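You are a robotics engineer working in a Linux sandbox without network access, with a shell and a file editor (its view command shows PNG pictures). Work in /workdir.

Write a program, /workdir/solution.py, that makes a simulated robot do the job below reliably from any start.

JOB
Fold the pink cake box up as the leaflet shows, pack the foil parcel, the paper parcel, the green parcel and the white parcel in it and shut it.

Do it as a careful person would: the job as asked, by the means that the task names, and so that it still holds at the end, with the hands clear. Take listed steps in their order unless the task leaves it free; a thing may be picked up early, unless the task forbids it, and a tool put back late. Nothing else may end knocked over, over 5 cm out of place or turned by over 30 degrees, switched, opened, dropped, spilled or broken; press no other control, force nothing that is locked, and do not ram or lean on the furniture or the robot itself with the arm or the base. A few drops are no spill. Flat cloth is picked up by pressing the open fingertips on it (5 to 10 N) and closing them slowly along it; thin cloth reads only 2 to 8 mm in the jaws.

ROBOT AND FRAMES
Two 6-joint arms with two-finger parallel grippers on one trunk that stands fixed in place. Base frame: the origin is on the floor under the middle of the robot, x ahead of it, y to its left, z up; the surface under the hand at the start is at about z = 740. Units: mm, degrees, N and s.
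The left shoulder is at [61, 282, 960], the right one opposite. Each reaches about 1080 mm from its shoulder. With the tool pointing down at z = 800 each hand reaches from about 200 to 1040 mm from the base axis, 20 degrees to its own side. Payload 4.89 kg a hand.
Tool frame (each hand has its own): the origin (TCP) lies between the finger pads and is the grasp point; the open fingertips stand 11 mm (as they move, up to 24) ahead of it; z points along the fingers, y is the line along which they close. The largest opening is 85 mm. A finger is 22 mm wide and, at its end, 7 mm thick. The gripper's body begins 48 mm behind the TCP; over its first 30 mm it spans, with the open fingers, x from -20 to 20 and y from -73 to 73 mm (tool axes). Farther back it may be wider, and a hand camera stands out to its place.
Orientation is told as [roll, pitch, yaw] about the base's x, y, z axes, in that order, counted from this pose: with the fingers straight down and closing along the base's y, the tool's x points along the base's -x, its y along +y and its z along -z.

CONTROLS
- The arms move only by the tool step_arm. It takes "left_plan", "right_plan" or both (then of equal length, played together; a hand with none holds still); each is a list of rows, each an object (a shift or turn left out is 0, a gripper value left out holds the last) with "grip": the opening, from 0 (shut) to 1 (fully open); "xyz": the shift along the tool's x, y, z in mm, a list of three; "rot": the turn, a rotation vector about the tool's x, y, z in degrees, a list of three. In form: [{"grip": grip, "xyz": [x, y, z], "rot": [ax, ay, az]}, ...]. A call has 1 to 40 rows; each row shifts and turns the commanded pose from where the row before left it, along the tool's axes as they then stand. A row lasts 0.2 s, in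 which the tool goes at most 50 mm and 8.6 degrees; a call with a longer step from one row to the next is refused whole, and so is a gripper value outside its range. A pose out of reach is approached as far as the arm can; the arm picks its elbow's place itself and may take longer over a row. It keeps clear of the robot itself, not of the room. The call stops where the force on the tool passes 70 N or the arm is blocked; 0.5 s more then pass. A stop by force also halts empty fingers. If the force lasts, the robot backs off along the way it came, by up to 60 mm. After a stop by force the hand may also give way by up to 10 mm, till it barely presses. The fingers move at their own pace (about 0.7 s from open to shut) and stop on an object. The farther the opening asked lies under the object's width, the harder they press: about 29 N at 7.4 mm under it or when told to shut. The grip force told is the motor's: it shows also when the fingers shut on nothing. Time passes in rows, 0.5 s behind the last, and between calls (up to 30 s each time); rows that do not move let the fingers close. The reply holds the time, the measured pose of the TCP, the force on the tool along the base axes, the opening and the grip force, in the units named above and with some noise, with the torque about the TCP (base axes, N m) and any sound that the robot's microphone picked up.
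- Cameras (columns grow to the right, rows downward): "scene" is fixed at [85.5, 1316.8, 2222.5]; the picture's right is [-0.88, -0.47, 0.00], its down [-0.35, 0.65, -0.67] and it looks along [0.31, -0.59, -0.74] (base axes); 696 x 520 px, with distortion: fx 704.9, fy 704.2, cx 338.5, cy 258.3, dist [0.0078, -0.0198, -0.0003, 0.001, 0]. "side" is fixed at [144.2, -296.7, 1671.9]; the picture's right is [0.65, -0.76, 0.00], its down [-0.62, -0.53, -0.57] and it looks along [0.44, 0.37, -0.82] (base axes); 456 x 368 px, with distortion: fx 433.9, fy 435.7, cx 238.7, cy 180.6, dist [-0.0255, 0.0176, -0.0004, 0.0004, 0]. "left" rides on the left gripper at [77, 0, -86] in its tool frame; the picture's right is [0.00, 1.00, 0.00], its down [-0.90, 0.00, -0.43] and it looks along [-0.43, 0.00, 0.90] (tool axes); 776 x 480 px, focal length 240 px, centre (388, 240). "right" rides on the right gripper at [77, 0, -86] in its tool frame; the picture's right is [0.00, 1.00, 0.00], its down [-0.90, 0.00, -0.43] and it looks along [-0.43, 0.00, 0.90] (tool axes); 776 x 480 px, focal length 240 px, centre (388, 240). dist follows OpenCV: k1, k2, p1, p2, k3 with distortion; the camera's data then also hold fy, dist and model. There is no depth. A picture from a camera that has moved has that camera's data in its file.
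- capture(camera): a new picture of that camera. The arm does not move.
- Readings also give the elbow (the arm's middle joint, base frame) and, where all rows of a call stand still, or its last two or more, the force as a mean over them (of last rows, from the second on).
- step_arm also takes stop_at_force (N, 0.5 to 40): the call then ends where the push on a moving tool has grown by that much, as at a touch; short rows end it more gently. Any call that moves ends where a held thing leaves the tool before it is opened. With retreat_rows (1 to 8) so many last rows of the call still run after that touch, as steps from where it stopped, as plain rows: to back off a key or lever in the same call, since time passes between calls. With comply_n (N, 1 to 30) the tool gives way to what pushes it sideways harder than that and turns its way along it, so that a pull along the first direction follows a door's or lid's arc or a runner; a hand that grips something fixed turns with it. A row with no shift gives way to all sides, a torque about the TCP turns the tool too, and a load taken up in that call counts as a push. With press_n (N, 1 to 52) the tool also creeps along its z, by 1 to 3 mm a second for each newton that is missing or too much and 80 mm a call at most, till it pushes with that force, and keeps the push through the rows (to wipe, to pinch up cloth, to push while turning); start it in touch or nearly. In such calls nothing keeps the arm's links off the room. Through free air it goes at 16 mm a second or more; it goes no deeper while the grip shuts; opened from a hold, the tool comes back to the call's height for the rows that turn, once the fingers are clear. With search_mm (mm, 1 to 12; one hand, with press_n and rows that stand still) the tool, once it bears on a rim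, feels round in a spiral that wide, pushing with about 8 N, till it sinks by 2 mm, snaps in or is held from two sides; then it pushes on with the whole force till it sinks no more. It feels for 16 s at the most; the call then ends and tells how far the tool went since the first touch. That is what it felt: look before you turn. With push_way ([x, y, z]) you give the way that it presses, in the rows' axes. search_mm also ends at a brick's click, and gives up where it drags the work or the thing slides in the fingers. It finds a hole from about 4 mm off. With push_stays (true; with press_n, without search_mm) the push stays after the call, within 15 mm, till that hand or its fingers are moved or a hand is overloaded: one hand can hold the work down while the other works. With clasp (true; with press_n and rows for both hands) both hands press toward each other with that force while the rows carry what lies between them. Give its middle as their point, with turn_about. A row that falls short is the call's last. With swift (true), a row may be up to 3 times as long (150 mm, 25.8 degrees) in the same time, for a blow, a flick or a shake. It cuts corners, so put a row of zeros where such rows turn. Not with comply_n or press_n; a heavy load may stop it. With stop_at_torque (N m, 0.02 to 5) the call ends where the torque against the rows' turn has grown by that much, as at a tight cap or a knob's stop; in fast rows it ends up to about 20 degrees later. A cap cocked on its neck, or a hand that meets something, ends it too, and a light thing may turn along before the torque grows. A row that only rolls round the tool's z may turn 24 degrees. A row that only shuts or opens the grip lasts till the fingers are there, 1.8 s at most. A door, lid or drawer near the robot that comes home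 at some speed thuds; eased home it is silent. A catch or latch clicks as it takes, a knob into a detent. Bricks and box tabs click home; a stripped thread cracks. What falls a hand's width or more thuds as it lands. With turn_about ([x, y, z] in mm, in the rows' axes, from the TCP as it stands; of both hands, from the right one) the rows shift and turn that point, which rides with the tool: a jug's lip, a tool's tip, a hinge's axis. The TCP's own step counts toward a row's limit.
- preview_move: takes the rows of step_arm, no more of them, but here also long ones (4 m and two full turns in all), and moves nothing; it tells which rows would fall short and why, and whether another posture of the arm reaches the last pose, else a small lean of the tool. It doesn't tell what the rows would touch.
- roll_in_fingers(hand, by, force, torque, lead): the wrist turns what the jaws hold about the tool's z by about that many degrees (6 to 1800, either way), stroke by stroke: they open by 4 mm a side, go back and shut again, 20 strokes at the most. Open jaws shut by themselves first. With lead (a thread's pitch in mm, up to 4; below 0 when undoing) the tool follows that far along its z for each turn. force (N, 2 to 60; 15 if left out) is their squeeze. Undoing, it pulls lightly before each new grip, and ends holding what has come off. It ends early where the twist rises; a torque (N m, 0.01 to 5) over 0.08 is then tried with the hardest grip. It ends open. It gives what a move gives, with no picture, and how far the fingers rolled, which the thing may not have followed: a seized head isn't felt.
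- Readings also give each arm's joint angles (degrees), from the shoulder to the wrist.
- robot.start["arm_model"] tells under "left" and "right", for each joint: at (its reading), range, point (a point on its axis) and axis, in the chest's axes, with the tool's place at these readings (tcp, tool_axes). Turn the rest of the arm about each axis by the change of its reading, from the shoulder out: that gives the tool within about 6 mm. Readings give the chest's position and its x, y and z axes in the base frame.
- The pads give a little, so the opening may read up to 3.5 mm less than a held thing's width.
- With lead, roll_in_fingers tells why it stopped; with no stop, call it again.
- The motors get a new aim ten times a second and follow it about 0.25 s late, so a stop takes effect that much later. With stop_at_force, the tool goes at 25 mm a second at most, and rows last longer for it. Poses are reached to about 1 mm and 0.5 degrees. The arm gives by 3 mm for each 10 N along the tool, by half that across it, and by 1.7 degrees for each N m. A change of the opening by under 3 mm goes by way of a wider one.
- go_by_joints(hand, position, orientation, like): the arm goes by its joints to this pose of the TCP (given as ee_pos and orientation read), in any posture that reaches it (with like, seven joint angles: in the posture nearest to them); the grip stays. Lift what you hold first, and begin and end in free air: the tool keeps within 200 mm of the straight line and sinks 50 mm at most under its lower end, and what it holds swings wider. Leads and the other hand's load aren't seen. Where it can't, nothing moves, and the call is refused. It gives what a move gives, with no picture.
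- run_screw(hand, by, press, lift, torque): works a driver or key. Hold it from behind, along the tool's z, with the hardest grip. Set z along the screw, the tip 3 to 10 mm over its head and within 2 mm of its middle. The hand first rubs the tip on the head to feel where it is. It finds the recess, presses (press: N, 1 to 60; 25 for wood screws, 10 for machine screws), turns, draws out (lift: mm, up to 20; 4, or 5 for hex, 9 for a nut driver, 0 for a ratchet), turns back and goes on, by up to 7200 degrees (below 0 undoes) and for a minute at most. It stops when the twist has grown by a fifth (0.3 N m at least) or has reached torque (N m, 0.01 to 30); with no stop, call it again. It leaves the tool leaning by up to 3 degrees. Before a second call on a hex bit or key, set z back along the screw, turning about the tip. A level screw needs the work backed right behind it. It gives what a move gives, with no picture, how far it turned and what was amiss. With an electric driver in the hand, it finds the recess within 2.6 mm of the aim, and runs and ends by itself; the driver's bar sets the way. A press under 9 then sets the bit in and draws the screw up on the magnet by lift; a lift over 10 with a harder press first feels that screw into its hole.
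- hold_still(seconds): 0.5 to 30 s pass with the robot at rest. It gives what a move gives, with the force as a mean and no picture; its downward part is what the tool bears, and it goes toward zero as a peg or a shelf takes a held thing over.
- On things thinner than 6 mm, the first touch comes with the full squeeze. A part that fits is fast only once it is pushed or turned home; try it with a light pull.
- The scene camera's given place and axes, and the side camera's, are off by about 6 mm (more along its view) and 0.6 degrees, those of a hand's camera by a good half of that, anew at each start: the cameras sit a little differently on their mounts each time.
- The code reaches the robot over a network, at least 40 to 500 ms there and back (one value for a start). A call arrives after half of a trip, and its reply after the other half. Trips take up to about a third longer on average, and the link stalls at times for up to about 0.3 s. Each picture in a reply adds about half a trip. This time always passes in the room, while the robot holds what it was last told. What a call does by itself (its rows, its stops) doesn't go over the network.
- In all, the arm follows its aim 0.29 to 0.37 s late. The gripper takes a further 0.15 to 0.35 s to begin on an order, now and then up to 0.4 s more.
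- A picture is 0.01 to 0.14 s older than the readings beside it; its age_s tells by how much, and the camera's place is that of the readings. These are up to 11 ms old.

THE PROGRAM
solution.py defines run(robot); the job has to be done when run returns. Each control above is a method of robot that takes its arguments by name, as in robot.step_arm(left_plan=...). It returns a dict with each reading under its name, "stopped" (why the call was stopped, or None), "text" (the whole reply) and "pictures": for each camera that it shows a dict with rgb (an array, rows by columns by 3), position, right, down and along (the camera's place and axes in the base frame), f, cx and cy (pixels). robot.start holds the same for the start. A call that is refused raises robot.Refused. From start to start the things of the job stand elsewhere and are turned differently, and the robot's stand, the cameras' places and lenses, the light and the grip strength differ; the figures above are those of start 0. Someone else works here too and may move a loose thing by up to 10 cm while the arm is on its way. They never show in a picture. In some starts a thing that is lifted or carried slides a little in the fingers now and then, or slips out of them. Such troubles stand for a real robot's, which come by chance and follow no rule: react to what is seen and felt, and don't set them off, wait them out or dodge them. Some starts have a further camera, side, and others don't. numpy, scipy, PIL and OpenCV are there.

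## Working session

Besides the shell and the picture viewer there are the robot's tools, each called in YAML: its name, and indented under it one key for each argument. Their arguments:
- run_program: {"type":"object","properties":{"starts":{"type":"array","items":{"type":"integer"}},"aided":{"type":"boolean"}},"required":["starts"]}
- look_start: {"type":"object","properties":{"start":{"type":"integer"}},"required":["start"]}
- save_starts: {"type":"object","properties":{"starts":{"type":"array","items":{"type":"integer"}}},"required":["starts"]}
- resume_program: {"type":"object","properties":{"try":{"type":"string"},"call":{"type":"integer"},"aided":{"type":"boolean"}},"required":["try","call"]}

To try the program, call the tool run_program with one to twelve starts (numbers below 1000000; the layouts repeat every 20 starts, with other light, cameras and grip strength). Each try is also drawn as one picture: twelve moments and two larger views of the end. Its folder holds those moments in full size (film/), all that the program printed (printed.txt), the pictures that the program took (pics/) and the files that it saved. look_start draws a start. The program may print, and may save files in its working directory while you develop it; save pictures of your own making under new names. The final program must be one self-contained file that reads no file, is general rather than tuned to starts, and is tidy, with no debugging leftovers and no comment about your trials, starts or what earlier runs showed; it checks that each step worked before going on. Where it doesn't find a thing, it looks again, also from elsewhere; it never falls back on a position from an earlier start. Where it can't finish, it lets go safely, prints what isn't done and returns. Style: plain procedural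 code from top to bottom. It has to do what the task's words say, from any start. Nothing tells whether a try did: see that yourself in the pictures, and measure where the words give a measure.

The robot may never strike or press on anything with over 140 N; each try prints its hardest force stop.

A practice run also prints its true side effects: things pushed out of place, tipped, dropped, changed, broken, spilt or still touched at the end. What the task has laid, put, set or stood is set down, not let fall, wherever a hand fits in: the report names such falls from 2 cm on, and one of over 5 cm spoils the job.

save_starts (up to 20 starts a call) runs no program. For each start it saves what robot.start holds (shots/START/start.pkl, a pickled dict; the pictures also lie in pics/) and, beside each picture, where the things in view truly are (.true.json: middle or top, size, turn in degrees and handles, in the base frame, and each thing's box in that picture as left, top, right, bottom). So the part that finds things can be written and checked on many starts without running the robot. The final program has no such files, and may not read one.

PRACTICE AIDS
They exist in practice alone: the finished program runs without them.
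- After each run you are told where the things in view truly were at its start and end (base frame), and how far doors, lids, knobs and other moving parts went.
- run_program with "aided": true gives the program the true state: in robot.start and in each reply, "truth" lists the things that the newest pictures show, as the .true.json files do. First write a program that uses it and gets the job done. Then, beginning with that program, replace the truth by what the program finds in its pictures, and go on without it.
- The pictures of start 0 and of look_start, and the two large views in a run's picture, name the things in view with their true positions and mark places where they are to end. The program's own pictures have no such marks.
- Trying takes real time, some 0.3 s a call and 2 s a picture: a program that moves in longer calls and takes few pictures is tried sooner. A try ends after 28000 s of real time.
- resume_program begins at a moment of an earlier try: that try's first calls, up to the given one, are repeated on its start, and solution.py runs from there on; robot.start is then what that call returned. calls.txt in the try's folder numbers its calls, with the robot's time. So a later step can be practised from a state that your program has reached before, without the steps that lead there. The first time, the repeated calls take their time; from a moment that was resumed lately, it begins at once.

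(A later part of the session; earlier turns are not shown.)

View /workdir/shots/0/pics/000_left.png

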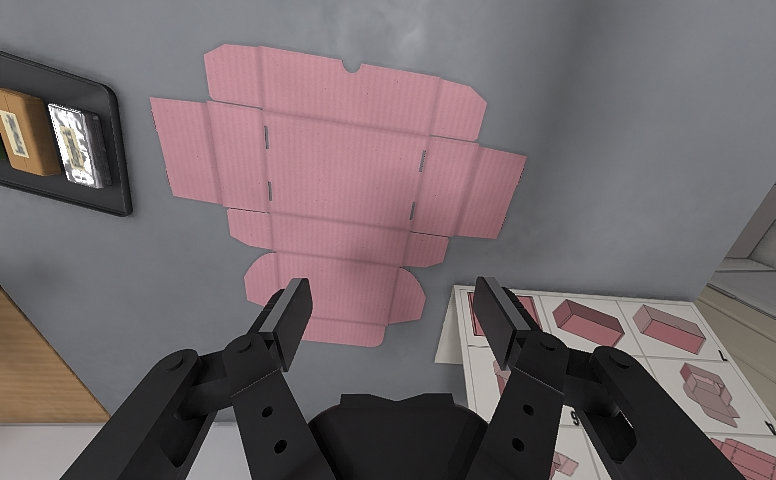

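```bash
cd /workdir; python3 -c "
import json,glob,pickle
for s in range(20):
    T={}
    for f in glob.glob(f'shots/{s}/pics/*.true.json'):
        for t in json.load(open(f))['things']: T[t['name']]=t
    d=pickle.load(open(f'shots/{s}/start.pkl','rb'))
    print('---',s,list(d['pictures']), d['left_ee_pos'],d['right_ee_pos'],d['left_orientation'],d['right_orientation'], d['chest position'])
    for n,t in T.items():
        if 'moves' not in t: print('  ',n,{k:v for k,v in t.items() if k not in('name','box')})
    if s==0: print(list(T))
"; python3 - <<'E'
from PIL import Image
for cam,(w,h) in {'scene':(696,520),'left':(776,480),'right':(776,480)}.items():
  for part in range(2):
    im=Image.new('RGB',(500*4,375*3))
    for i in range(10):
        s=part*10+i
        a=Image.open(f'/workdir/shots/{s}/pics/000_{cam}.png'); a.thumbnail((500,375))
        im.paste(a,((i%4)*500,(i//4)*375))
    im.save(f'/workdir/pics/m_{cam}{part}.png')
E
```

```text
--- 0 ['scene', 'right', 'left', 'side'] [631.5, 292.0, 985.1] [619.9, -219.4, 1050.5] [0.0, 0.0, 0.0] [0.0, 0.0, 0.0] [-0.1, -0.1, 959.8]
   pink cake box {'centre': [616.0, 230.0, 741.0], 'size': [211.0, 132.0, 2.0], 'yaw': -99.0, 'tilt': 0, 'foot_top_z': [740.0, 742.0]}
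   foil parcel {'centre': [575.0, -91.0, 754.0], 'size': [92.0, 36.0, 21.0], 'yaw': 163.0, 'tilt': 0, 'foot_top_z': [744.0, 765.0]}
   pink cake box inside {'top': [620.0, 230.0, 742.0], 'size': [172.0, 106.0], 'yaw': -99.0}
   paper parcel {'centre': [559.0, -150.0, 754.0], 'size': [92.0, 36.0, 21.0], 'yaw': 162.0, 'tilt': 0, 'foot_top_z': [744.0, 765.0]}
   green parcel {'centre': [542.0, -210.0, 754.0], 'size': [88.0, 34.0, 20.0], 'yaw': 161.0, 'tilt': 0, 'foot_top_z': [744.0, 764.0]}
   white parcel {'centre': [526.0, -270.0, 754.0], 'size': [88.0, 34.0, 20.0], 'yaw': 160.0, 'tilt': 0, 'foot_top_z': [744.0, 764.0]}
['pink cake box', 'foil parcel', 'pink cake box inside', 'paper parcel', 'green parcel', 'white parcel', 'pink cake box left outer wall', 'pink cake box left wall top', 'pink cake box back wall', 'pink cake box left back ear', 'pink cake box front wall', 'pink cake box left front ear', 'pink cake box left inner wall', 'pink cake box lid', 'pink cake box left lid wing', 'pink cake box right outer wall']
--- 1 ['scene', 'right', 'left', 'side'] [576.9, 315.3, 1041.5] [620.9, -160.7, 1081.0] [0.0, 0.0, 0.0] [0.0, 0.0, 0.0] [-0.0, 0.1, 960.1]
   pink cake box {'centre': [466.0, 247.0, 741.0], 'size': [211.0, 132.0, 2.0], 'yaw': -35.0, 'tilt': 0, 'foot_top_z': [740.0, 742.0]}
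   foil parcel {'centre': [748.0, -115.0, 754.0], 'size': [92.0, 36.0, 21.0], 'yaw': 95.0, 'tilt': 0, 'foot_top_z': [744.0, 765.0]}
   pink cake box inside {'top': [468.0, 251.0, 742.0], 'size': [172.0, 106.0], 'yaw': -35.0}
   paper parcel {'centre': [687.0, -122.0, 754.0], 'size': [92.0, 36.0, 21.0], 'yaw': 94.0, 'tilt': 0, 'foot_top_z': [744.0, 765.0]}
   green parcel {'centre': [625.0, -129.0, 754.0], 'size': [88.0, 34.0, 20.0], 'yaw': 93.0, 'tilt': 0, 'foot_top_z': [744.0, 764.0]}
   white parcel {'centre': [564.0, -136.0, 754.0], 'size': [88.0, 34.0, 20.0], 'yaw': 92.0, 'tilt': 0, 'foot_top_z': [744.0, 764.0]}
   serving tray {'centre': [656.0, -125.0, 745.0], 'size': [170.0, 260.0, 11.0], 'yaw': 94.0, 'tilt': 0, 'foot_top_z': [740.0, 751.0]}
--- 2 ['scene', 'right', 'left', 'side'] [598.0, 222.6, 1037.2] [648.6, -340.7, 973.5] [0.0, 0.0, 0.1] [0.0, 0.0, 0.0] [0.1, 0.0, 960.1]
   pink cake box {'centre': [435.0, 213.0, 741.0], 'size': [211.0, 132.0, 2.0], 'yaw': -115.0, 'tilt': 0, 'foot_top_z': [740.0, 742.0]}
   foil parcel {'centre': [418.0, -213.0, 754.0], 'size': [92.0, 36.0, 21.0], 'yaw': -55.0, 'tilt': 0, 'foot_top_z': [744.0, 765.0]}
   pink cake box inside {'top': [439.0, 211.0, 742.0], 'size': [172.0, 106.0], 'yaw': -115.0}
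   paper parcel {'centre': [468.0, -176.0, 754.0], 'size': [92.0, 36.0, 21.0], 'yaw': -56.0, 'tilt': 0, 'foot_top_z': [744.0, 765.0]}
   green parcel {'centre': [518.0, -139.0, 754.0], 'size': [88.0, 34.0, 20.0], 'yaw': -57.0, 'tilt': 0, 'foot_top_z': [744.0, 764.0]}
   white parcel {'centre': [567.0, -101.0, 754.0], 'size': [88.0, 34.0, 20.0], 'yaw': -58.0, 'tilt': 0, 'foot_top_z': [744.0, 764.0]}
   blue dish cloth {'centre': [640.0, -497.0, 759.0], 'corners': [[548.0, -560.0, 752.0], [599.0, -608.0, 742.0], [739.0, -532.0, 741.0], [603.0, -406.0, 741.0]], 'top_z': 809.0, 'own_corners': [[735.0, -558.0, 743.0], [688.0, -466.0, 742.0], [603.0, -406.0, 741.0], [599.0, -608.0, 742.0]], 'lies_open': 0.26}
   serving tray {'centre': [493.0, -158.0, 745.0], 'size': [170.0, 260.0, 11.0], 'yaw': -56.0, 'tilt': 0, 'foot_top_z': [740.0, 751.0]}
--- 3 ['scene', 'right', 'left', 'side'] [692.1, 377.6, 1012.4] [580.0, -216.2, 1041.9] [0.0, 0.0, 0.0] [0.0, 0.0, 0.0] [0.2, -0.0, 960.0]
   pink cake box {'centre': [491.0, 273.0, 741.0], 'size': [211.0, 132.0, 2.0], 'yaw': -84.0, 'tilt': 0, 'foot_top_z': [740.0, 742.0]}
   foil parcel {'centre': [670.0, -20.0, 754.0], 'size': [92.0, 36.0, 21.0], 'yaw': 171.0, 'tilt': 0, 'foot_top_z': [744.0, 765.0]}
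   pink cake box inside {'top': [495.0, 274.0, 742.0], 'size': [172.0, 106.0], 'yaw': -84.0}
   paper parcel {'centre': [662.0, -82.0, 754.0], 'size': [92.0, 36.0, 21.0], 'yaw': 170.0, 'tilt': 0, 'foot_top_z': [744.0, 765.0]}
   green parcel {'centre': [655.0, -143.0, 754.0], 'size': [88.0, 34.0, 20.0], 'yaw': 169.0, 'tilt': 0, 'foot_top_z': [744.0, 764.0]}
   white parcel {'centre': [648.0, -205.0, 754.0], 'size': [88.0, 34.0, 20.0], 'yaw': 168.0, 'tilt': 0, 'foot_top_z': [744.0, 764.0]}
   serving tray {'centre': [658.0, -112.0, 745.0], 'size': [170.0, 260.0, 11.0], 'yaw': 170.0, 'tilt': 0, 'foot_top_z': [740.0, 751.0]}
   cake box leaflet {'centre': [817.0, 650.0, 873.0], 'size': [420.0, 193.0, 265.0], 'yaw': -84.0, 'tilt': 0, 'foot_top_z': [740.0, 1005.0]}
--- 4 ['scene', 'right', 'left', 'side'] [591.3, 198.5, 1023.6] [708.9, -304.5, 1017.8] [0.0, 0.0, 0.0] [0.0, 0.0, 0.0] [0.1, 0.0, 959.8]
   pink cake box {'centre': [575.0, 193.0, 741.0], 'size': [211.0, 132.0, 2.0], 'yaw': -113.0, 'tilt': 0, 'foot_top_z': [740.0, 742.0]}
   foil parcel {'centre': [546.0, -113.0, 754.0], 'size': [92.0, 36.0, 21.0], 'yaw': -142.0, 'tilt': 0, 'foot_top_z': [744.0, 765.0]}
   pink cake box inside {'top': [579.0, 192.0, 742.0], 'size': [172.0, 106.0], 'yaw': -113.0}
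   paper parcel {'centre': [586.0, -160.0, 754.0], 'size': [92.0, 36.0, 21.0], 'yaw': -143.0, 'tilt': 0, 'foot_top_z': [744.0, 765.0]}
   green parcel {'centre': [626.0, -208.0, 754.0], 'size': [88.0, 34.0, 20.0], 'yaw': -144.0, 'tilt': 0, 'foot_top_z': [744.0, 764.0]}
   white parcel {'centre': [665.0, -255.0, 754.0], 'size': [88.0, 34.0, 20.0], 'yaw': -145.0, 'tilt': 0, 'foot_top_z': [744.0, 764.0]}
   serving tray {'centre': [605.0, -184.0, 745.0], 'size': [170.0, 260.0, 11.0], 'yaw': -143.0, 'tilt': 0, 'foot_top_z': [740.0, 751.0]}
   blue dish cloth {'centre': [690.0, -497.0, 759.0], 'corners': [[598.0, -560.0, 752.0], [649.0, -608.0, 742.0], [789.0, -532.0, 741.0], [653.0, -406.0, 741.0]], 'top_z': 809.0, 'own_corners': [[785.0, -558.0, 743.0], [738.0, -466.0, 742.0], [653.0, -406.0, 741.0], [649.0, -608.0, 742.0]], 'lies_open': 0.26}
--- 5 ['scene', 'right', 'left', 'side'] [539.6, 150.9, 1037.6] [661.9, -307.5, 975.1] [0.0, 0.0, 0.1] [0.0, 0.0, 0.0] [-0.1, -0.0, 960.1]
   pink cake box {'centre': [451.0, 199.0, 741.0], 'size': [211.0, 132.0, 2.0], 'yaw': -91.0, 'tilt': 0, 'foot_top_z': [740.0, 742.0]}
   foil parcel {'centre': [746.0, -232.0, 754.0], 'size': [92.0, 36.0, 21.0], 'yaw': 65.0, 'tilt': 0, 'foot_top_z': [744.0, 765.0]}
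   pink cake box inside {'top': [455.0, 199.0, 742.0], 'size': [172.0, 106.0], 'yaw': -91.0}
   paper parcel {'centre': [689.0, -208.0, 754.0], 'size': [92.0, 36.0, 21.0], 'yaw': 64.0, 'tilt': 0, 'foot_top_z': [744.0, 765.0]}
   green parcel {'centre': [632.0, -183.0, 754.0], 'size': [88.0, 34.0, 20.0], 'yaw': 63.0, 'tilt': 0, 'foot_top_z': [744.0, 764.0]}
   white parcel {'centre': [575.0, -158.0, 754.0], 'size': [88.0, 34.0, 20.0], 'yaw': 62.0, 'tilt': 0, 'foot_top_z': [744.0, 764.0]}
   serving tray {'centre': [660.0, -195.0, 745.0], 'size': [170.0, 260.0, 11.0], 'yaw': 64.0, 'tilt': 0, 'foot_top_z': [740.0, 751.0]}
   blue dish cloth {'centre': [640.0, -497.0, 759.0], 'corners': [[548.0, -560.0, 752.0], [599.0, -608.0, 742.0], [739.0, -532.0, 741.0], [603.0, -406.0, 741.0]], 'top_z': 809.0, 'own_corners': [[735.0, -558.0, 743.0], [688.0, -466.0, 742.0], [603.0, -406.0, 741.0], [599.0, -608.0, 742.0]], 'lies_open': 0.26}
--- 6 ['scene', 'right', 'left', 'side'] [512.3, 227.1, 1081.6] [523.0, -200.6, 1081.5] [0.0, 0.0, 0.0] [0.1, 0.1, 0.0] [0.1, 0.1, 960.0]
   pink cake box {'centre': [550.0, 264.0, 741.0], 'size': [211.0, 132.0, 2.0], 'yaw': -74.0, 'tilt': 0, 'foot_top_z': [740.0, 742.0]}
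   foil parcel {'centre': [712.0, -103.0, 754.0], 'size': [92.0, 36.0, 21.0], 'yaw': 132.0, 'tilt': 0, 'foot_top_z': [744.0, 765.0]}
   pink cake box inside {'top': [554.0, 265.0, 742.0], 'size': [172.0, 106.0], 'yaw': -74.0}
   paper parcel {'centre': [668.0, -146.0, 754.0], 'size': [92.0, 36.0, 21.0], 'yaw': 131.0, 'tilt': 0, 'foot_top_z': [744.0, 765.0]}
   green parcel {'centre': [623.0, -189.0, 754.0], 'size': [88.0, 34.0, 20.0], 'yaw': 130.0, 'tilt': 0, 'foot_top_z': [744.0, 764.0]}
   white parcel {'centre': [578.0, -232.0, 754.0], 'size': [88.0, 34.0, 20.0], 'yaw': 129.0, 'tilt': 0, 'foot_top_z': [744.0, 764.0]}
   serving tray {'centre': [645.0, -167.0, 745.0], 'size': [170.0, 260.0, 11.0], 'yaw': 131.0, 'tilt': 0, 'foot_top_z': [740.0, 751.0]}
--- 7 ['scene', 'right', 'left', 'side'] [597.1, 239.1, 1039.8] [540.9, -147.3, 1079.8] [0.0, 0.0, 0.0] [0.0, 0.0, 0.0] [0.0, -0.0, 959.9]
   pink cake box {'centre': [567.0, 245.0, 741.0], 'size': [211.0, 132.0, 2.0], 'yaw': 8.0, 'tilt': 0, 'foot_top_z': [740.0, 742.0]}
   foil parcel {'centre': [554.0, -30.0, 754.0], 'size': [92.0, 36.0, 21.0], 'yaw': 179.0, 'tilt': 0, 'foot_top_z': [744.0, 765.0]}
   pink cake box inside {'top': [566.0, 249.0, 742.0], 'size': [172.0, 106.0], 'yaw': 8.0}
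   paper parcel {'centre': [555.0, -92.0, 754.0], 'size': [92.0, 36.0, 21.0], 'yaw': 178.0, 'tilt': 0, 'foot_top_z': [744.0, 765.0]}
   green parcel {'centre': [556.0, -154.0, 754.0], 'size': [88.0, 34.0, 20.0], 'yaw': 177.0, 'tilt': 0, 'foot_top_z': [744.0, 764.0]}
   white parcel {'centre': [558.0, -216.0, 754.0], 'size': [88.0, 34.0, 20.0], 'yaw': 176.0, 'tilt': 0, 'foot_top_z': [744.0, 764.0]}
   serving tray {'centre': [555.0, -123.0, 745.0], 'size': [170.0, 260.0, 11.0], 'yaw': 178.0, 'tilt': 0, 'foot_top_z': [740.0, 751.0]}
--- 8 ['scene', 'right', 'left', 'side'] [612.7, 150.2, 1079.5] [585.3, -281.2, 1024.1] [0.0, 0.0, 0.0] [0.0, 0.0, 0.0] [0.0, 0.0, 960.0]
   pink cake box {'centre': [494.0, 174.0, 741.0], 'size': [211.0, 132.0, 2.0], 'yaw': -88.0, 'tilt': 0, 'foot_top_z': [740.0, 742.0]}
   foil parcel {'centre': [523.0, -333.0, 754.0], 'size': [92.0, 36.0, 21.0], 'yaw': -21.0, 'tilt': 0, 'foot_top_z': [744.0, 765.0]}
   pink cake box inside {'top': [498.0, 174.0, 742.0], 'size': [172.0, 106.0], 'yaw': -88.0}
   paper parcel {'centre': [543.0, -274.0, 754.0], 'size': [92.0, 36.0, 21.0], 'yaw': -22.0, 'tilt': 0, 'foot_top_z': [744.0, 765.0]}
   green parcel {'centre': [564.0, -215.0, 754.0], 'size': [88.0, 34.0, 20.0], 'yaw': -23.0, 'tilt': 0, 'foot_top_z': [744.0, 764.0]}
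   white parcel {'centre': [584.0, -157.0, 754.0], 'size': [88.0, 34.0, 20.0], 'yaw': -24.0, 'tilt': 0, 'foot_top_z': [744.0, 764.0]}
   serving tray {'centre': [554.0, -245.0, 745.0], 'size': [170.0, 260.0, 11.0], 'yaw': -22.0, 'tilt': 0, 'foot_top_z': [740.0, 751.0]}
   blue dish cloth {'centre': [640.0, -548.0, 759.0], 'corners': [[548.0, -610.0, 752.0], [598.0, -658.0, 742.0], [738.0, -582.0, 741.0], [603.0, -457.0, 741.0]], 'top_z': 809.0, 'own_corners': [[735.0, -609.0, 743.0], [688.0, -517.0, 742.0], [603.0, -457.0, 741.0], [598.0, -658.0, 742.0]], 'lies_open': 0.26}
--- 9 ['scene', 'right', 'left', 'side'] [696.2, 243.3, 992.7] [544.0, -325.4, 1050.1] [0.0, 0.0, 0.0] [0.0, 0.0, 0.0] [-0.1, -0.1, 960.0]
   pink cake box {'centre': [479.0, 164.0, 741.0], 'size': [211.0, 132.0, 2.0], 'yaw': -120.0, 'tilt': 0, 'foot_top_z': [740.0, 742.0]}
   foil parcel {'centre': [494.0, -163.0, 754.0], 'size': [92.0, 36.0, 21.0], 'yaw': -95.0, 'tilt': 0, 'foot_top_z': [744.0, 765.0]}
   pink cake box inside {'top': [482.0, 162.0, 742.0], 'size': [172.0, 106.0], 'yaw': -120.0}
   paper parcel {'centre': [556.0, -167.0, 754.0], 'size': [92.0, 36.0, 21.0], 'yaw': -96.0, 'tilt': 0, 'foot_top_z': [744.0, 765.0]}
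   green parcel {'centre': [618.0, -170.0, 754.0], 'size': [88.0, 34.0, 20.0], 'yaw': -97.0, 'tilt': 0, 'foot_top_z': [744.0, 764.0]}
   white parcel {'centre': [680.0, -174.0, 754.0], 'size': [88.0, 34.0, 20.0], 'yaw': -98.0, 'tilt': 0, 'foot_top_z': [744.0, 764.0]}
   cake box leaflet {'centre': [790.0, 485.0, 873.0], 'size': [420.0, 193.0, 265.0], 'yaw': -72.0, 'tilt': 0, 'foot_top_z': [740.0, 1005.0]}
   serving tray {'centre': [587.0, -169.0, 745.0], 'size': [170.0, 260.0, 11.0], 'yaw': -96.0, 'tilt': 0, 'foot_top_z': [740.0, 751.0]}
--- 10 ['scene', 'right', 'left', 'side'] [507.6, 238.2, 1072.8] [641.3, -161.2, 1060.3] [0.0, 0.0, 0.0] [0.0, 0.0, 0.0] [0.0, -0.1, 960.0]
   pink cake box {'centre': [551.0, 243.0, 741.0], 'size': [211.0, 132.0, 2.0], 'yaw': 35.0, 'tilt': 0, 'foot_top_z': [740.0, 742.0]}
   foil parcel {'centre': [584.0, -204.0, 754.0], 'size': [92.0, 36.0, 21.0], 'yaw': -6.0, 'tilt': 0, 'foot_top_z': [744.0, 765.0]}
   pink cake box inside {'top': [549.0, 247.0, 742.0], 'size': [172.0, 106.0], 'yaw': 35.0}
   paper parcel {'centre': [589.0, -143.0, 754.0], 'size': [92.0, 36.0, 21.0], 'yaw': -7.0, 'tilt': 0, 'foot_top_z': [744.0, 765.0]}
   green parcel {'centre': [593.0, -81.0, 754.0], 'size': [88.0, 34.0, 20.0], 'yaw': -8.0, 'tilt': 0, 'foot_top_z': [744.0, 764.0]}
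   white parcel {'centre': [598.0, -19.0, 754.0], 'size': [88.0, 34.0, 20.0], 'yaw': -9.0, 'tilt': 0, 'foot_top_z': [744.0, 764.0]}
   serving tray {'centre': [591.0, -112.0, 745.0], 'size': [170.0, 260.0, 11.0], 'yaw': -7.0, 'tilt': 0, 'foot_top_z': [740.0, 751.0]}
--- 11 ['scene', 'right', 'left', 'side'] [686.0, 380.8, 984.8] [614.9, -273.4, 1023.6] [0.0, 0.0, 0.0] [0.0, 0.0, 0.0] [0.0, 0.0, 959.8]
   pink cake box {'centre': [482.0, 299.0, 741.0], 'size': [211.0, 132.0, 2.0], 'yaw': -103.0, 'tilt': 0, 'foot_top_z': [740.0, 742.0]}
   foil parcel {'centre': [565.0, -64.0, 754.0], 'size': [92.0, 36.0, 21.0], 'yaw': 171.0, 'tilt': 0, 'foot_top_z': [744.0, 765.0]}
   pink cake box inside {'top': [486.0, 298.0, 742.0], 'size': [172.0, 106.0], 'yaw': -103.0}
   paper parcel {'centre': [557.0, -126.0, 754.0], 'size': [92.0, 36.0, 21.0], 'yaw': 170.0, 'tilt': 0, 'foot_top_z': [744.0, 765.0]}
   green parcel {'centre': [549.0, -187.0, 754.0], 'size': [88.0, 34.0, 20.0], 'yaw': 169.0, 'tilt': 0, 'foot_top_z': [744.0, 764.0]}
   white parcel {'centre': [541.0, -249.0, 754.0], 'size': [88.0, 34.0, 20.0], 'yaw': 168.0, 'tilt': 0, 'foot_top_z': [744.0, 764.0]}
   serving tray {'centre': [552.0, -156.0, 745.0], 'size': [170.0, 260.0, 11.0], 'yaw': 170.0, 'tilt': 0, 'foot_top_z': [740.0, 751.0]}
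   blue dish cloth {'centre': [690.0, -448.0, 759.0], 'corners': [[598.0, -510.0, 752.0], [648.0, -558.0, 742.0], [788.0, -482.0, 741.0], [653.0, -357.0, 741.0]], 'top_z': 809.0, 'own_corners': [[785.0, -509.0, 743.0], [738.0, -417.0, 742.0], [653.0, -357.0, 741.0], [648.0, -558.0, 742.0]], 'lies_open': 0.26}
--- 12 ['scene', 'right', 'left', 'side'] [551.7, 334.2, 984.2] [543.9, -260.5, 1027.0] [0.0, 0.0, 0.0] [0.0, 0.0, 0.0] [0.2, 0.1, 960.0]
   pink cake box {'centre': [512.0, 260.0, 741.0], 'size': [211.0, 132.0, 2.0], 'yaw': -121.0, 'tilt': 0, 'foot_top_z': [740.0, 742.0]}
   foil parcel {'centre': [760.0, -190.0, 754.0], 'size': [92.0, 36.0, 21.0], 'yaw': 54.0, 'tilt': 0, 'foot_top_z': [744.0, 765.0]}
   pink cake box inside {'top': [515.0, 258.0, 742.0], 'size': [172.0, 106.0], 'yaw': -121.0}
   paper parcel {'centre': [708.0, -155.0, 754.0], 'size': [92.0, 36.0, 21.0], 'yaw': 53.0, 'tilt': 0, 'foot_top_z': [744.0, 765.0]}
   green parcel {'centre': [657.0, -120.0, 754.0], 'size': [88.0, 34.0, 20.0], 'yaw': 52.0, 'tilt': 0, 'foot_top_z': [744.0, 764.0]}
   white parcel {'centre': [606.0, -85.0, 754.0], 'size': [88.0, 34.0, 20.0], 'yaw': 51.0, 'tilt': 0, 'foot_top_z': [744.0, 764.0]}
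--- 13 ['scene', 'right', 'left', 'side'] [546.9, 123.5, 1037.2] [661.3, -344.3, 983.9] [0.0, 0.0, 0.1] [0.0, 0.0, 0.0] [-0.1, -0.1, 960.0]
   pink cake box {'centre': [422.0, 107.0, 741.0], 'size': [211.0, 132.0, 2.0], 'yaw': -124.0, 'tilt': 0, 'foot_top_z': [740.0, 742.0]}
   foil parcel {'centre': [492.0, -184.0, 756.0], 'size': [92.0, 36.0, 21.0], 'yaw': -96.0, 'tilt': 1, 'foot_top_z': [745.0, 767.0]}
   pink cake box inside {'top': [426.0, 105.0, 742.0], 'size': [172.0, 106.0], 'yaw': -124.0}
   paper parcel {'centre': [554.0, -188.0, 756.0], 'size': [92.0, 36.0, 21.0], 'yaw': -97.0, 'tilt': 1, 'foot_top_z': [745.0, 767.0]}
   green parcel {'centre': [616.0, -193.0, 755.0], 'size': [88.0, 34.0, 20.0], 'yaw': -98.0, 'tilt': 1, 'foot_top_z': [745.0, 766.0]}
   white parcel {'centre': [678.0, -197.0, 755.0], 'size': [88.0, 34.0, 20.0], 'yaw': -99.0, 'tilt': 1, 'foot_top_z': [745.0, 766.0]}
   serving tray {'centre': [585.0, -191.0, 747.0], 'size': [170.0, 260.0, 11.0], 'yaw': -97.0, 'tilt': 1, 'foot_top_z': [740.0, 754.0]}
   blue dish cloth {'centre': [590.0, -547.0, 759.0], 'corners': [[498.0, -610.0, 752.0], [549.0, -658.0, 742.0], [689.0, -582.0, 741.0], [553.0, -456.0, 741.0]], 'top_z': 809.0, 'own_corners': [[685.0, -608.0, 743.0], [638.0, -516.0, 742.0], [553.0, -456.0, 741.0], [549.0, -658.0, 742.0]], 'lies_open': 0.26}
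--- 14 ['scene', 'right', 'left', 'side'] [642.9, 229.7, 1010.6] [535.0, -167.6, 1070.4] [0.0, 0.0, 0.0] [0.0, 0.0, 0.0] [0.0, -0.0, 960.0]
   pink cake box {'centre': [470.0, 261.0, 741.0], 'size': [211.0, 132.0, 2.0], 'yaw': -108.0, 'tilt': 0, 'foot_top_z': [740.0, 742.0]}
   foil parcel {'centre': [626.0, -141.0, 754.0], 'size': [92.0, 36.0, 21.0], 'yaw': 112.0, 'tilt': 0, 'foot_top_z': [744.0, 765.0]}
   pink cake box inside {'top': [474.0, 260.0, 742.0], 'size': [172.0, 106.0], 'yaw': -108.0}
   paper parcel {'centre': [570.0, -166.0, 754.0], 'size': [92.0, 36.0, 21.0], 'yaw': 111.0, 'tilt': 0, 'foot_top_z': [744.0, 765.0]}
   green parcel {'centre': [513.0, -191.0, 754.0], 'size': [88.0, 34.0, 20.0], 'yaw': 110.0, 'tilt': 0, 'foot_top_z': [744.0, 764.0]}
   white parcel {'centre': [456.0, -216.0, 754.0], 'size': [88.0, 34.0, 20.0], 'yaw': 109.0, 'tilt': 0, 'foot_top_z': [744.0, 764.0]}
   serving tray {'centre': [541.0, -178.0, 745.0], 'size': [170.0, 260.0, 11.0], 'yaw': 111.0, 'tilt': 0, 'foot_top_z': [740.0, 751.0]}
--- 15 ['scene', 'right', 'left', 'side'] [614.8, 214.4, 978.7] [639.7, -218.3, 1002.1] [0.0, 0.0, 0.0] [0.0, 0.0, 0.0] [0.0, 0.1, 960.0]
   pink cake box {'centre': [450.0, 220.0, 741.0], 'size': [211.0, 132.0, 2.0], 'yaw': -111.0, 'tilt': 0, 'foot_top_z': [740.0, 742.0]}
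   foil parcel {'centre': [384.0, -255.0, 754.0], 'size': [92.0, 36.0, 21.0], 'yaw': -13.0, 'tilt': 0, 'foot_top_z': [744.0, 765.0]}
   pink cake box inside {'top': [453.0, 219.0, 742.0], 'size': [172.0, 106.0], 'yaw': -111.0}
   paper parcel {'centre': [396.0, -195.0, 754.0], 'size': [92.0, 36.0, 21.0], 'yaw': -14.0, 'tilt': 0, 'foot_top_z': [744.0, 765.0]}
   green parcel {'centre': [407.0, -134.0, 754.0], 'size': [88.0, 34.0, 20.0], 'yaw': -15.0, 'tilt': 0, 'foot_top_z': [744.0, 764.0]}
   white parcel {'centre': [419.0, -73.0, 754.0], 'size': [88.0, 34.0, 20.0], 'yaw': -16.0, 'tilt': 0, 'foot_top_z': [744.0, 764.0]}
--- 16 ['scene', 'right', 'left', 'side'] [644.4, 317.2, 1040.0] [532.6, -174.4, 1060.2] [0.0, 0.0, 0.0] [0.0, 0.0, 0.0] [0.1, -0.0, 960.2]
   pink cake box {'centre': [555.0, 188.0, 741.0], 'size': [211.0, 132.0, 2.0], 'yaw': 13.0, 'tilt': 0, 'foot_top_z': [740.0, 742.0]}
   foil parcel {'centre': [527.0, -174.0, 754.0], 'size': [92.0, 36.0, 21.0], 'yaw': -78.0, 'tilt': 0, 'foot_top_z': [744.0, 765.0]}
   pink cake box inside {'top': [555.0, 191.0, 742.0], 'size': [172.0, 106.0], 'yaw': 13.0}
   paper parcel {'centre': [587.0, -160.0, 754.0], 'size': [92.0, 36.0, 21.0], 'yaw': -79.0, 'tilt': 0, 'foot_top_z': [744.0, 765.0]}
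   green parcel {'centre': [648.0, -145.0, 754.0], 'size': [88.0, 34.0, 20.0], 'yaw': -80.0, 'tilt': 0, 'foot_top_z': [744.0, 764.0]}
   white parcel {'centre': [708.0, -131.0, 754.0], 'size': [88.0, 34.0, 20.0], 'yaw': -81.0, 'tilt': 0, 'foot_top_z': [744.0, 764.0]}
   serving tray {'centre': [618.0, -153.0, 745.0], 'size': [170.0, 260.0, 11.0], 'yaw': -79.0, 'tilt': 0, 'foot_top_z': [740.0, 751.0]}
--- 17 ['scene', 'right', 'left', 'side'] [548.9, 113.8, 1059.5] [576.7, -404.8, 1002.7] [0.0, 0.0, 0.1] [0.1, 0.1, 0.1] [0.0, -0.1, 960.0]
   pink cake box {'centre': [409.0, 170.0, 741.0], 'size': [211.0, 132.0, 2.0], 'yaw': -107.0, 'tilt': 0, 'foot_top_z': [740.0, 742.0]}
   foil parcel {'centre': [410.0, -280.0, 754.0], 'size': [92.0, 36.0, 21.0], 'yaw': -52.0, 'tilt': 0, 'foot_top_z': [744.0, 765.0]}
   pink cake box inside {'top': [413.0, 169.0, 742.0], 'size': [172.0, 106.0], 'yaw': -107.0}
   paper parcel {'centre': [458.0, -241.0, 754.0], 'size': [92.0, 36.0, 21.0], 'yaw': -53.0, 'tilt': 0, 'foot_top_z': [744.0, 765.0]}
   green parcel {'centre': [506.0, -201.0, 754.0], 'size': [88.0, 34.0, 20.0], 'yaw': -54.0, 'tilt': 0, 'foot_top_z': [744.0, 764.0]}
   white parcel {'centre': [554.0, -162.0, 754.0], 'size': [88.0, 34.0, 20.0], 'yaw': -55.0, 'tilt': 0, 'foot_top_z': [744.0, 764.0]}
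   blue dish cloth {'centre': [640.0, -597.0, 759.0], 'corners': [[548.0, -660.0, 752.0], [599.0, -708.0, 742.0], [739.0, -632.0, 741.0], [603.0, -506.0, 741.0]], 'top_z': 809.0, 'own_corners': [[735.0, -658.0, 743.0], [688.0, -566.0, 742.0], [603.0, -506.0, 741.0], [599.0, -708.0, 742.0]], 'lies_open': 0.26}
   serving tray {'centre': [482.0, -221.0, 745.0], 'size': [170.0, 260.0, 11.0], 'yaw': -53.0, 'tilt': 0, 'foot_top_z': [740.0, 751.0]}
   red tea towel {'centre': [408.0, -602.0, 758.0], 'corners': [[336.0, -687.0, 741.0], [411.0, -704.0, 765.0], [483.0, -519.0, 757.0], [368.0, -503.0, 745.0]], 'top_z': 797.0, 'own_corners': [[400.0, -703.0, 741.0], [349.0, -589.0, 743.0], [368.0, -503.0, 745.0], [514.0, -594.0, 741.0]], 'lies_open': 0.21}
--- 18 ['scene', 'right', 'left', 'side'] [667.7, 217.3, 1036.4] [539.9, -287.6, 1046.6] [0.0, 0.0, 0.0] [0.0, 0.0, 0.0] [0.0, -0.1, 960.0]
   pink cake box {'centre': [545.0, 197.0, 741.0], 'size': [211.0, 132.0, 2.0], 'yaw': 0.0, 'tilt': 0, 'foot_top_z': [740.0, 742.0]}
   foil parcel {'centre': [434.0, -179.0, 754.0], 'size': [92.0, 36.0, 21.0], 'yaw': -87.0, 'tilt': 0, 'foot_top_z': [744.0, 765.0]}
   pink cake box inside {'top': [545.0, 201.0, 742.0], 'size': [172.0, 106.0], 'yaw': 0.0}
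   paper parcel {'centre': [496.0, -174.0, 754.0], 'size': [92.0, 36.0, 21.0], 'yaw': -88.0, 'tilt': 0, 'foot_top_z': [744.0, 765.0]}
   green parcel {'centre': [558.0, -169.0, 754.0], 'size': [88.0, 34.0, 20.0], 'yaw': -89.0, 'tilt': 0, 'foot_top_z': [744.0, 764.0]}
   white parcel {'centre': [620.0, -164.0, 754.0], 'size': [88.0, 34.0, 20.0], 'yaw': -90.0, 'tilt': 0, 'foot_top_z': [744.0, 764.0]}
   serving tray {'centre': [527.0, -172.0, 745.0], 'size': [170.0, 260.0, 11.0], 'yaw': -88.0, 'tilt': 0, 'foot_top_z': [740.0, 751.0]}
--- 19 ['scene', 'right', 'left', 'side'] [645.0, 252.1, 1004.8] [624.4, -301.3, 1051.1] [0.0, 0.0, 0.0] [0.0, 0.0, 0.0] [0.0, 0.1, 960.0]
   pink cake box {'centre': [557.0, 260.0, 741.0], 'size': [211.0, 132.0, 2.0], 'yaw': -116.0, 'tilt': 0, 'foot_top_z': [740.0, 742.0]}
   foil parcel {'centre': [597.0, -116.0, 754.0], 'size': [92.0, 36.0, 21.0], 'yaw': -144.0, 'tilt': 0, 'foot_top_z': [744.0, 765.0]}
   pink cake box inside {'top': [561.0, 258.0, 742.0], 'size': [172.0, 106.0], 'yaw': -116.0}
   paper parcel {'centre': [635.0, -166.0, 754.0], 'size': [92.0, 36.0, 21.0], 'yaw': -145.0, 'tilt': 0, 'foot_top_z': [744.0, 765.0]}
   green parcel {'centre': [672.0, -215.0, 754.0], 'size': [88.0, 34.0, 20.0], 'yaw': -146.0, 'tilt': 0, 'foot_top_z': [744.0, 764.0]}
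   white parcel {'centre': [710.0, -265.0, 754.0], 'size': [88.0, 34.0, 20.0], 'yaw': -147.0, 'tilt': 0, 'foot_top_z': [744.0, 764.0]}
```

View /workdir/pics/m_scene0.png

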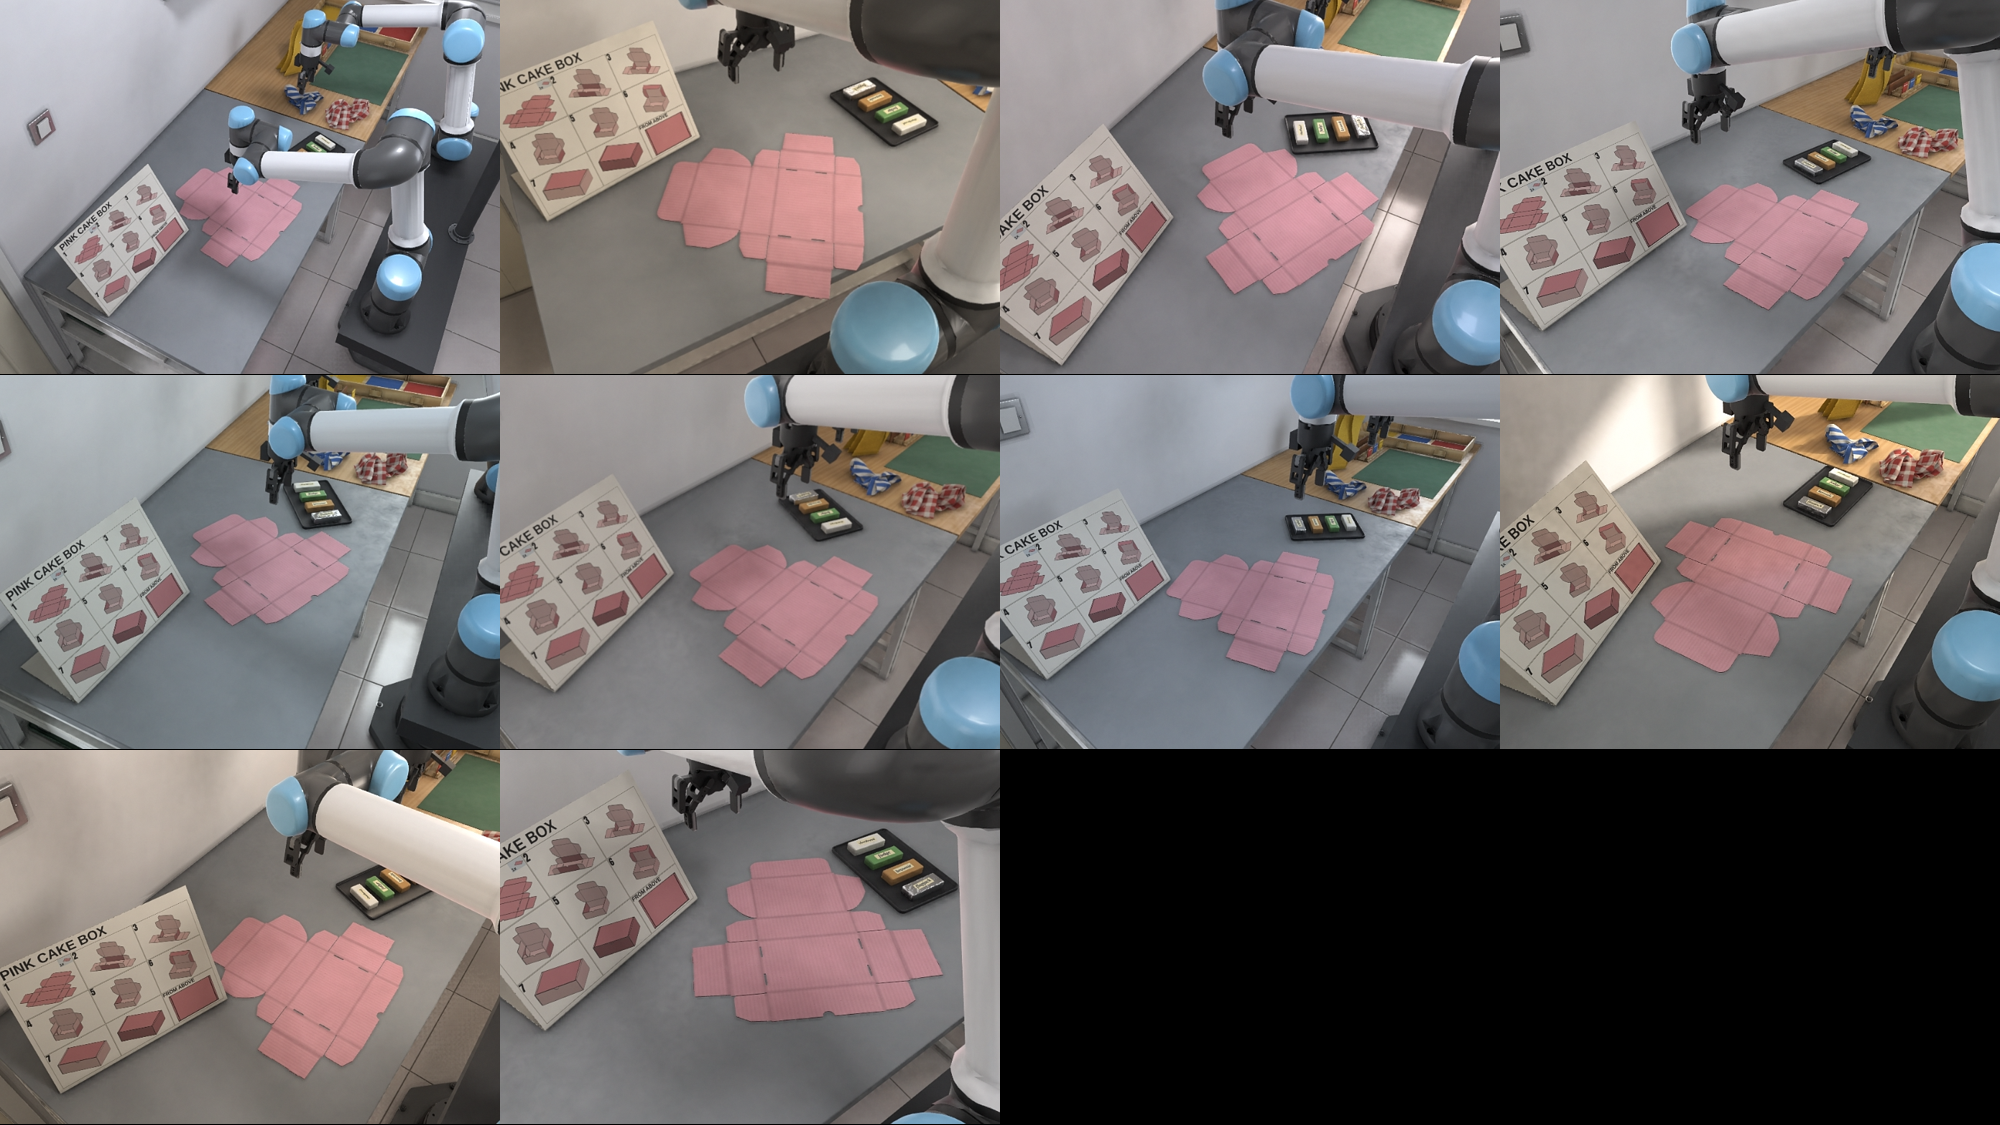

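```bash
cd /workdir; python3 - <<'E'
import json,glob
for s in range(20):
    for f in glob.glob(f'shots/{s}/pics/*.true.json'):
        for t in json.load(open(f))['things']:
            if 'leaflet' in t['name']: print(s,f[-20:],t['centre'],t['yaw'],t.get('box'))
from PIL import Image
for s in (0,1,8,9):
    print(Image.open(f'shots/{s}/pics/000_scene.png').size)
a=Image.open('shots/8/pics/000_scene.png'); w,h=a.size
a=a.crop((0,int(h*.33),int(w*.48),int(h*.95))); a=a.resize((a.width*4,a.height*4),Image.LANCZOS); a.save('pics/leaf.png'); print(a.size)
E
```

```text
3 s/000_side.true.json [817.0, 650.0, 873.0] -84.0 [162, 35, 270, 131]
3 /000_scene.true.json [817.0, 650.0, 873.0] -84.0 [-20, 167, 260, 462]
3 /000_right.true.json [817.0, 650.0, 873.0] -84.0 [685, 264, 776, 354]
3 s/000_left.true.json [817.0, 650.0, 873.0] -84.0 [422, 193, 776, 480]
9 s/000_side.true.json [790.0, 485.0, 873.0] -72.0 [47, 131, 174, 281]
9 /000_scene.true.json [790.0, 485.0, 873.0] -72.0 [-20, 27, 275, 391]
9 /000_right.true.json [790.0, 485.0, 873.0] -72.0 [661, 271, 776, 403]
9 s/000_left.true.json [790.0, 485.0, 873.0] -72.0 [399, 133, 776, 480]
(696, 520)
(696, 520)
(696, 520)
(696, 520)
(1336, 1292)
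```

View /workdir/pics/leaf.png

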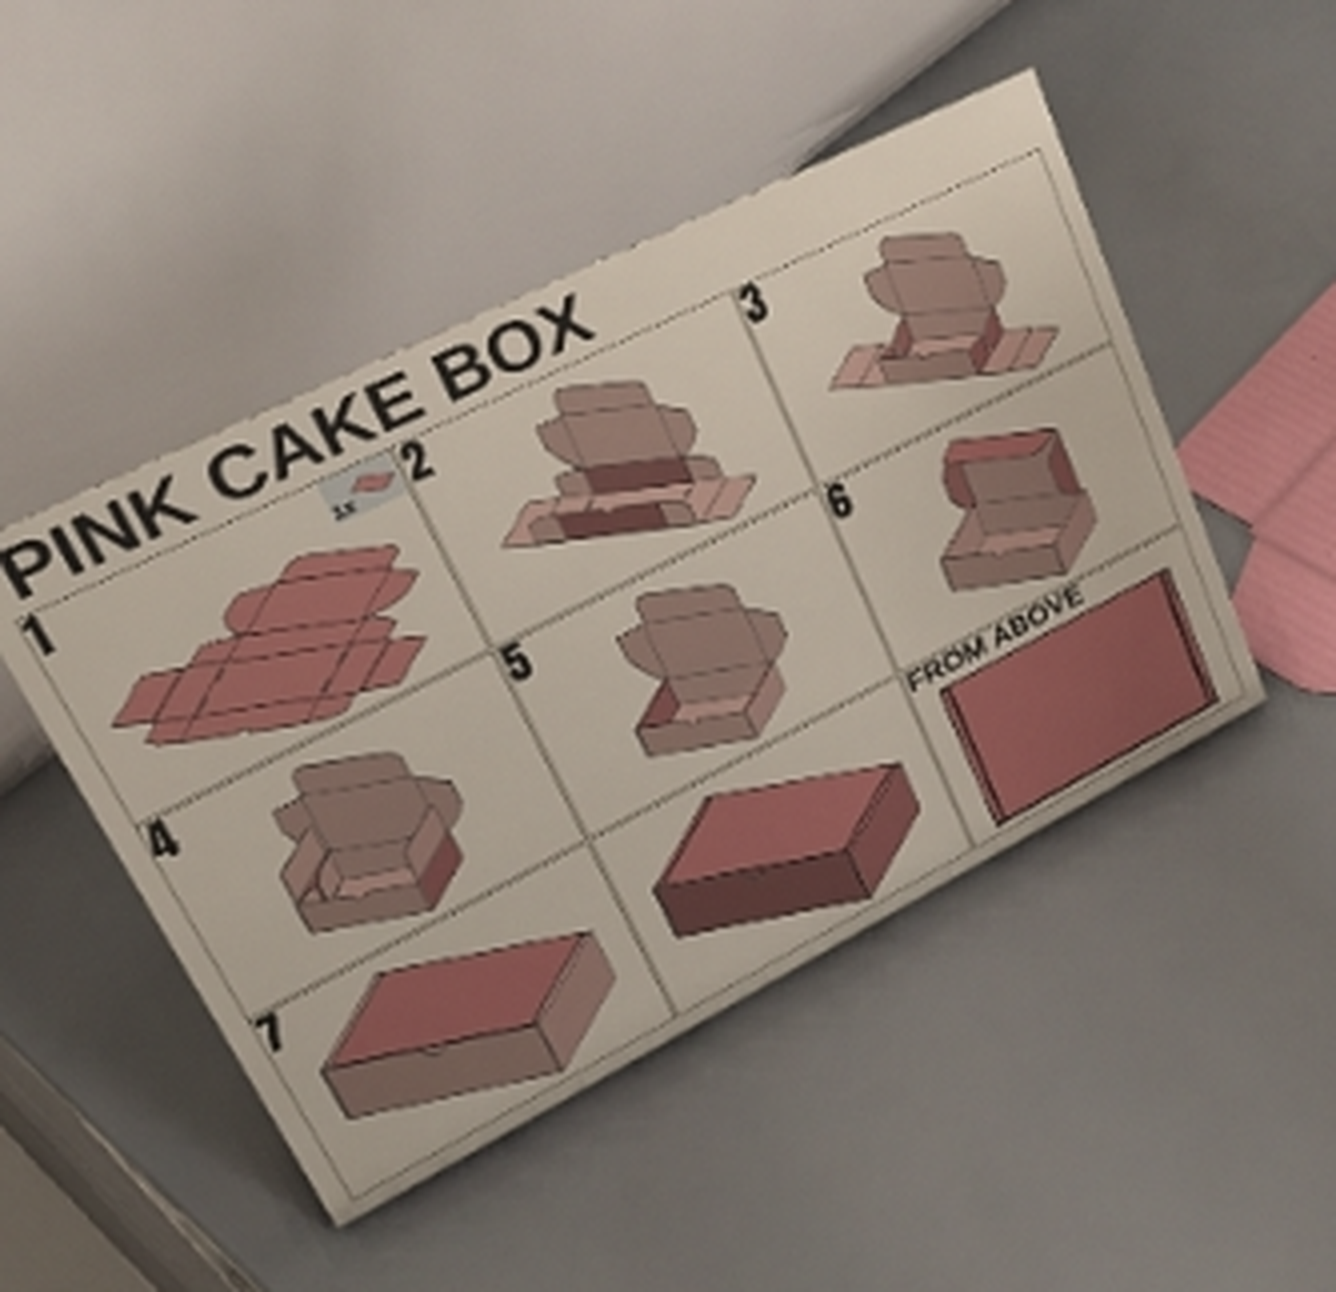

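```bash
mkdir -p /workdir/dev && cd /workdir/dev && cat > lib0.py <<'E'
import numpy as np, cv2, json, pickle
from scipy.spatial.transform import Rotation as Rot
np.set_printoptions(precision=1, suppress=True, linewidth=160)
R0 = np.diag([-1.0, 1.0, -1.0])
def ori2R(o): return Rot.from_euler('xyz', o, degrees=True).as_matrix() @ R0
def R2ori(R): return Rot.from_matrix(R @ R0).as_euler('xyz', degrees=True)
def pose(r, h): return np.array(r[h+'_ee_pos'], float), ori2R(r[h+'_orientation'])
def rows_to(p, R, p1, R1, v=45, w=8, grip=None, n=None):
    rv = Rot.from_matrix(R.T @ R1).as_rotvec(degrees=True)
    n = n or int(max(1, np.ceil(np.linalg.norm(p1-p)/v), np.ceil(np.linalg.norm(rv)/w)))
    rows = []
    for i in range(n):
        Ri = R @ Rot.from_rotvec(rv*i/n, degrees=True).as_matrix()
        row = {'xyz': (Ri.T @ (p1-p)/n).tolist(), 'rot': (rv/n).tolist()}
        if grip is not None: row['grip'] = grip
        rows.append(row)
    return rows
E
cat > e1.py <<'E'
def run(robot):
    r = robot.start
    print(r['truth'] if 'truth' in r else None)
    def go(h, p1, o, **k):
        nonlocal r
        p, R = pose(r, h)
        r = robot.step_arm(**{h+'_plan': rows_to(p, R, np.array(p1, float), ori2R(o), **k)})
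        print(r['text']); print(list(r['pictures']))
    def cap(h, name):
        c = robot.capture(camera=h)
        pickle.dump(c, open(name+'.pkl', 'wb'))
    # camera looks straight down when pitched by +25.5
    go('left', [600, 270, 900], [0, 25.5, 0]); cap('left', 'a')
    go('left', [500, 200, 850], [0, 25.5, 0]); cap('left', 'b')
    go('left', [500, 380, 850], [0, 25.5, 0]); cap('left', 'c')
    go('left', [680, 270, 850], [0, 25.5, 0]); cap('left', 'd')
    go('left', [470, 378, 790], [0, 25.5, 0]); cap('left', 'e')
    go('left', [600, 560, 1000], [0, -25, 0]); cap('left', 'f')
    go('left', [600, 560, 1000], [0, -25, 0], grip=0); cap('left', 'g'); cap('scene','h'); cap('side','i')
E
cat lib0.py e1.py > ../solution.py
```

```text
(no output)
```

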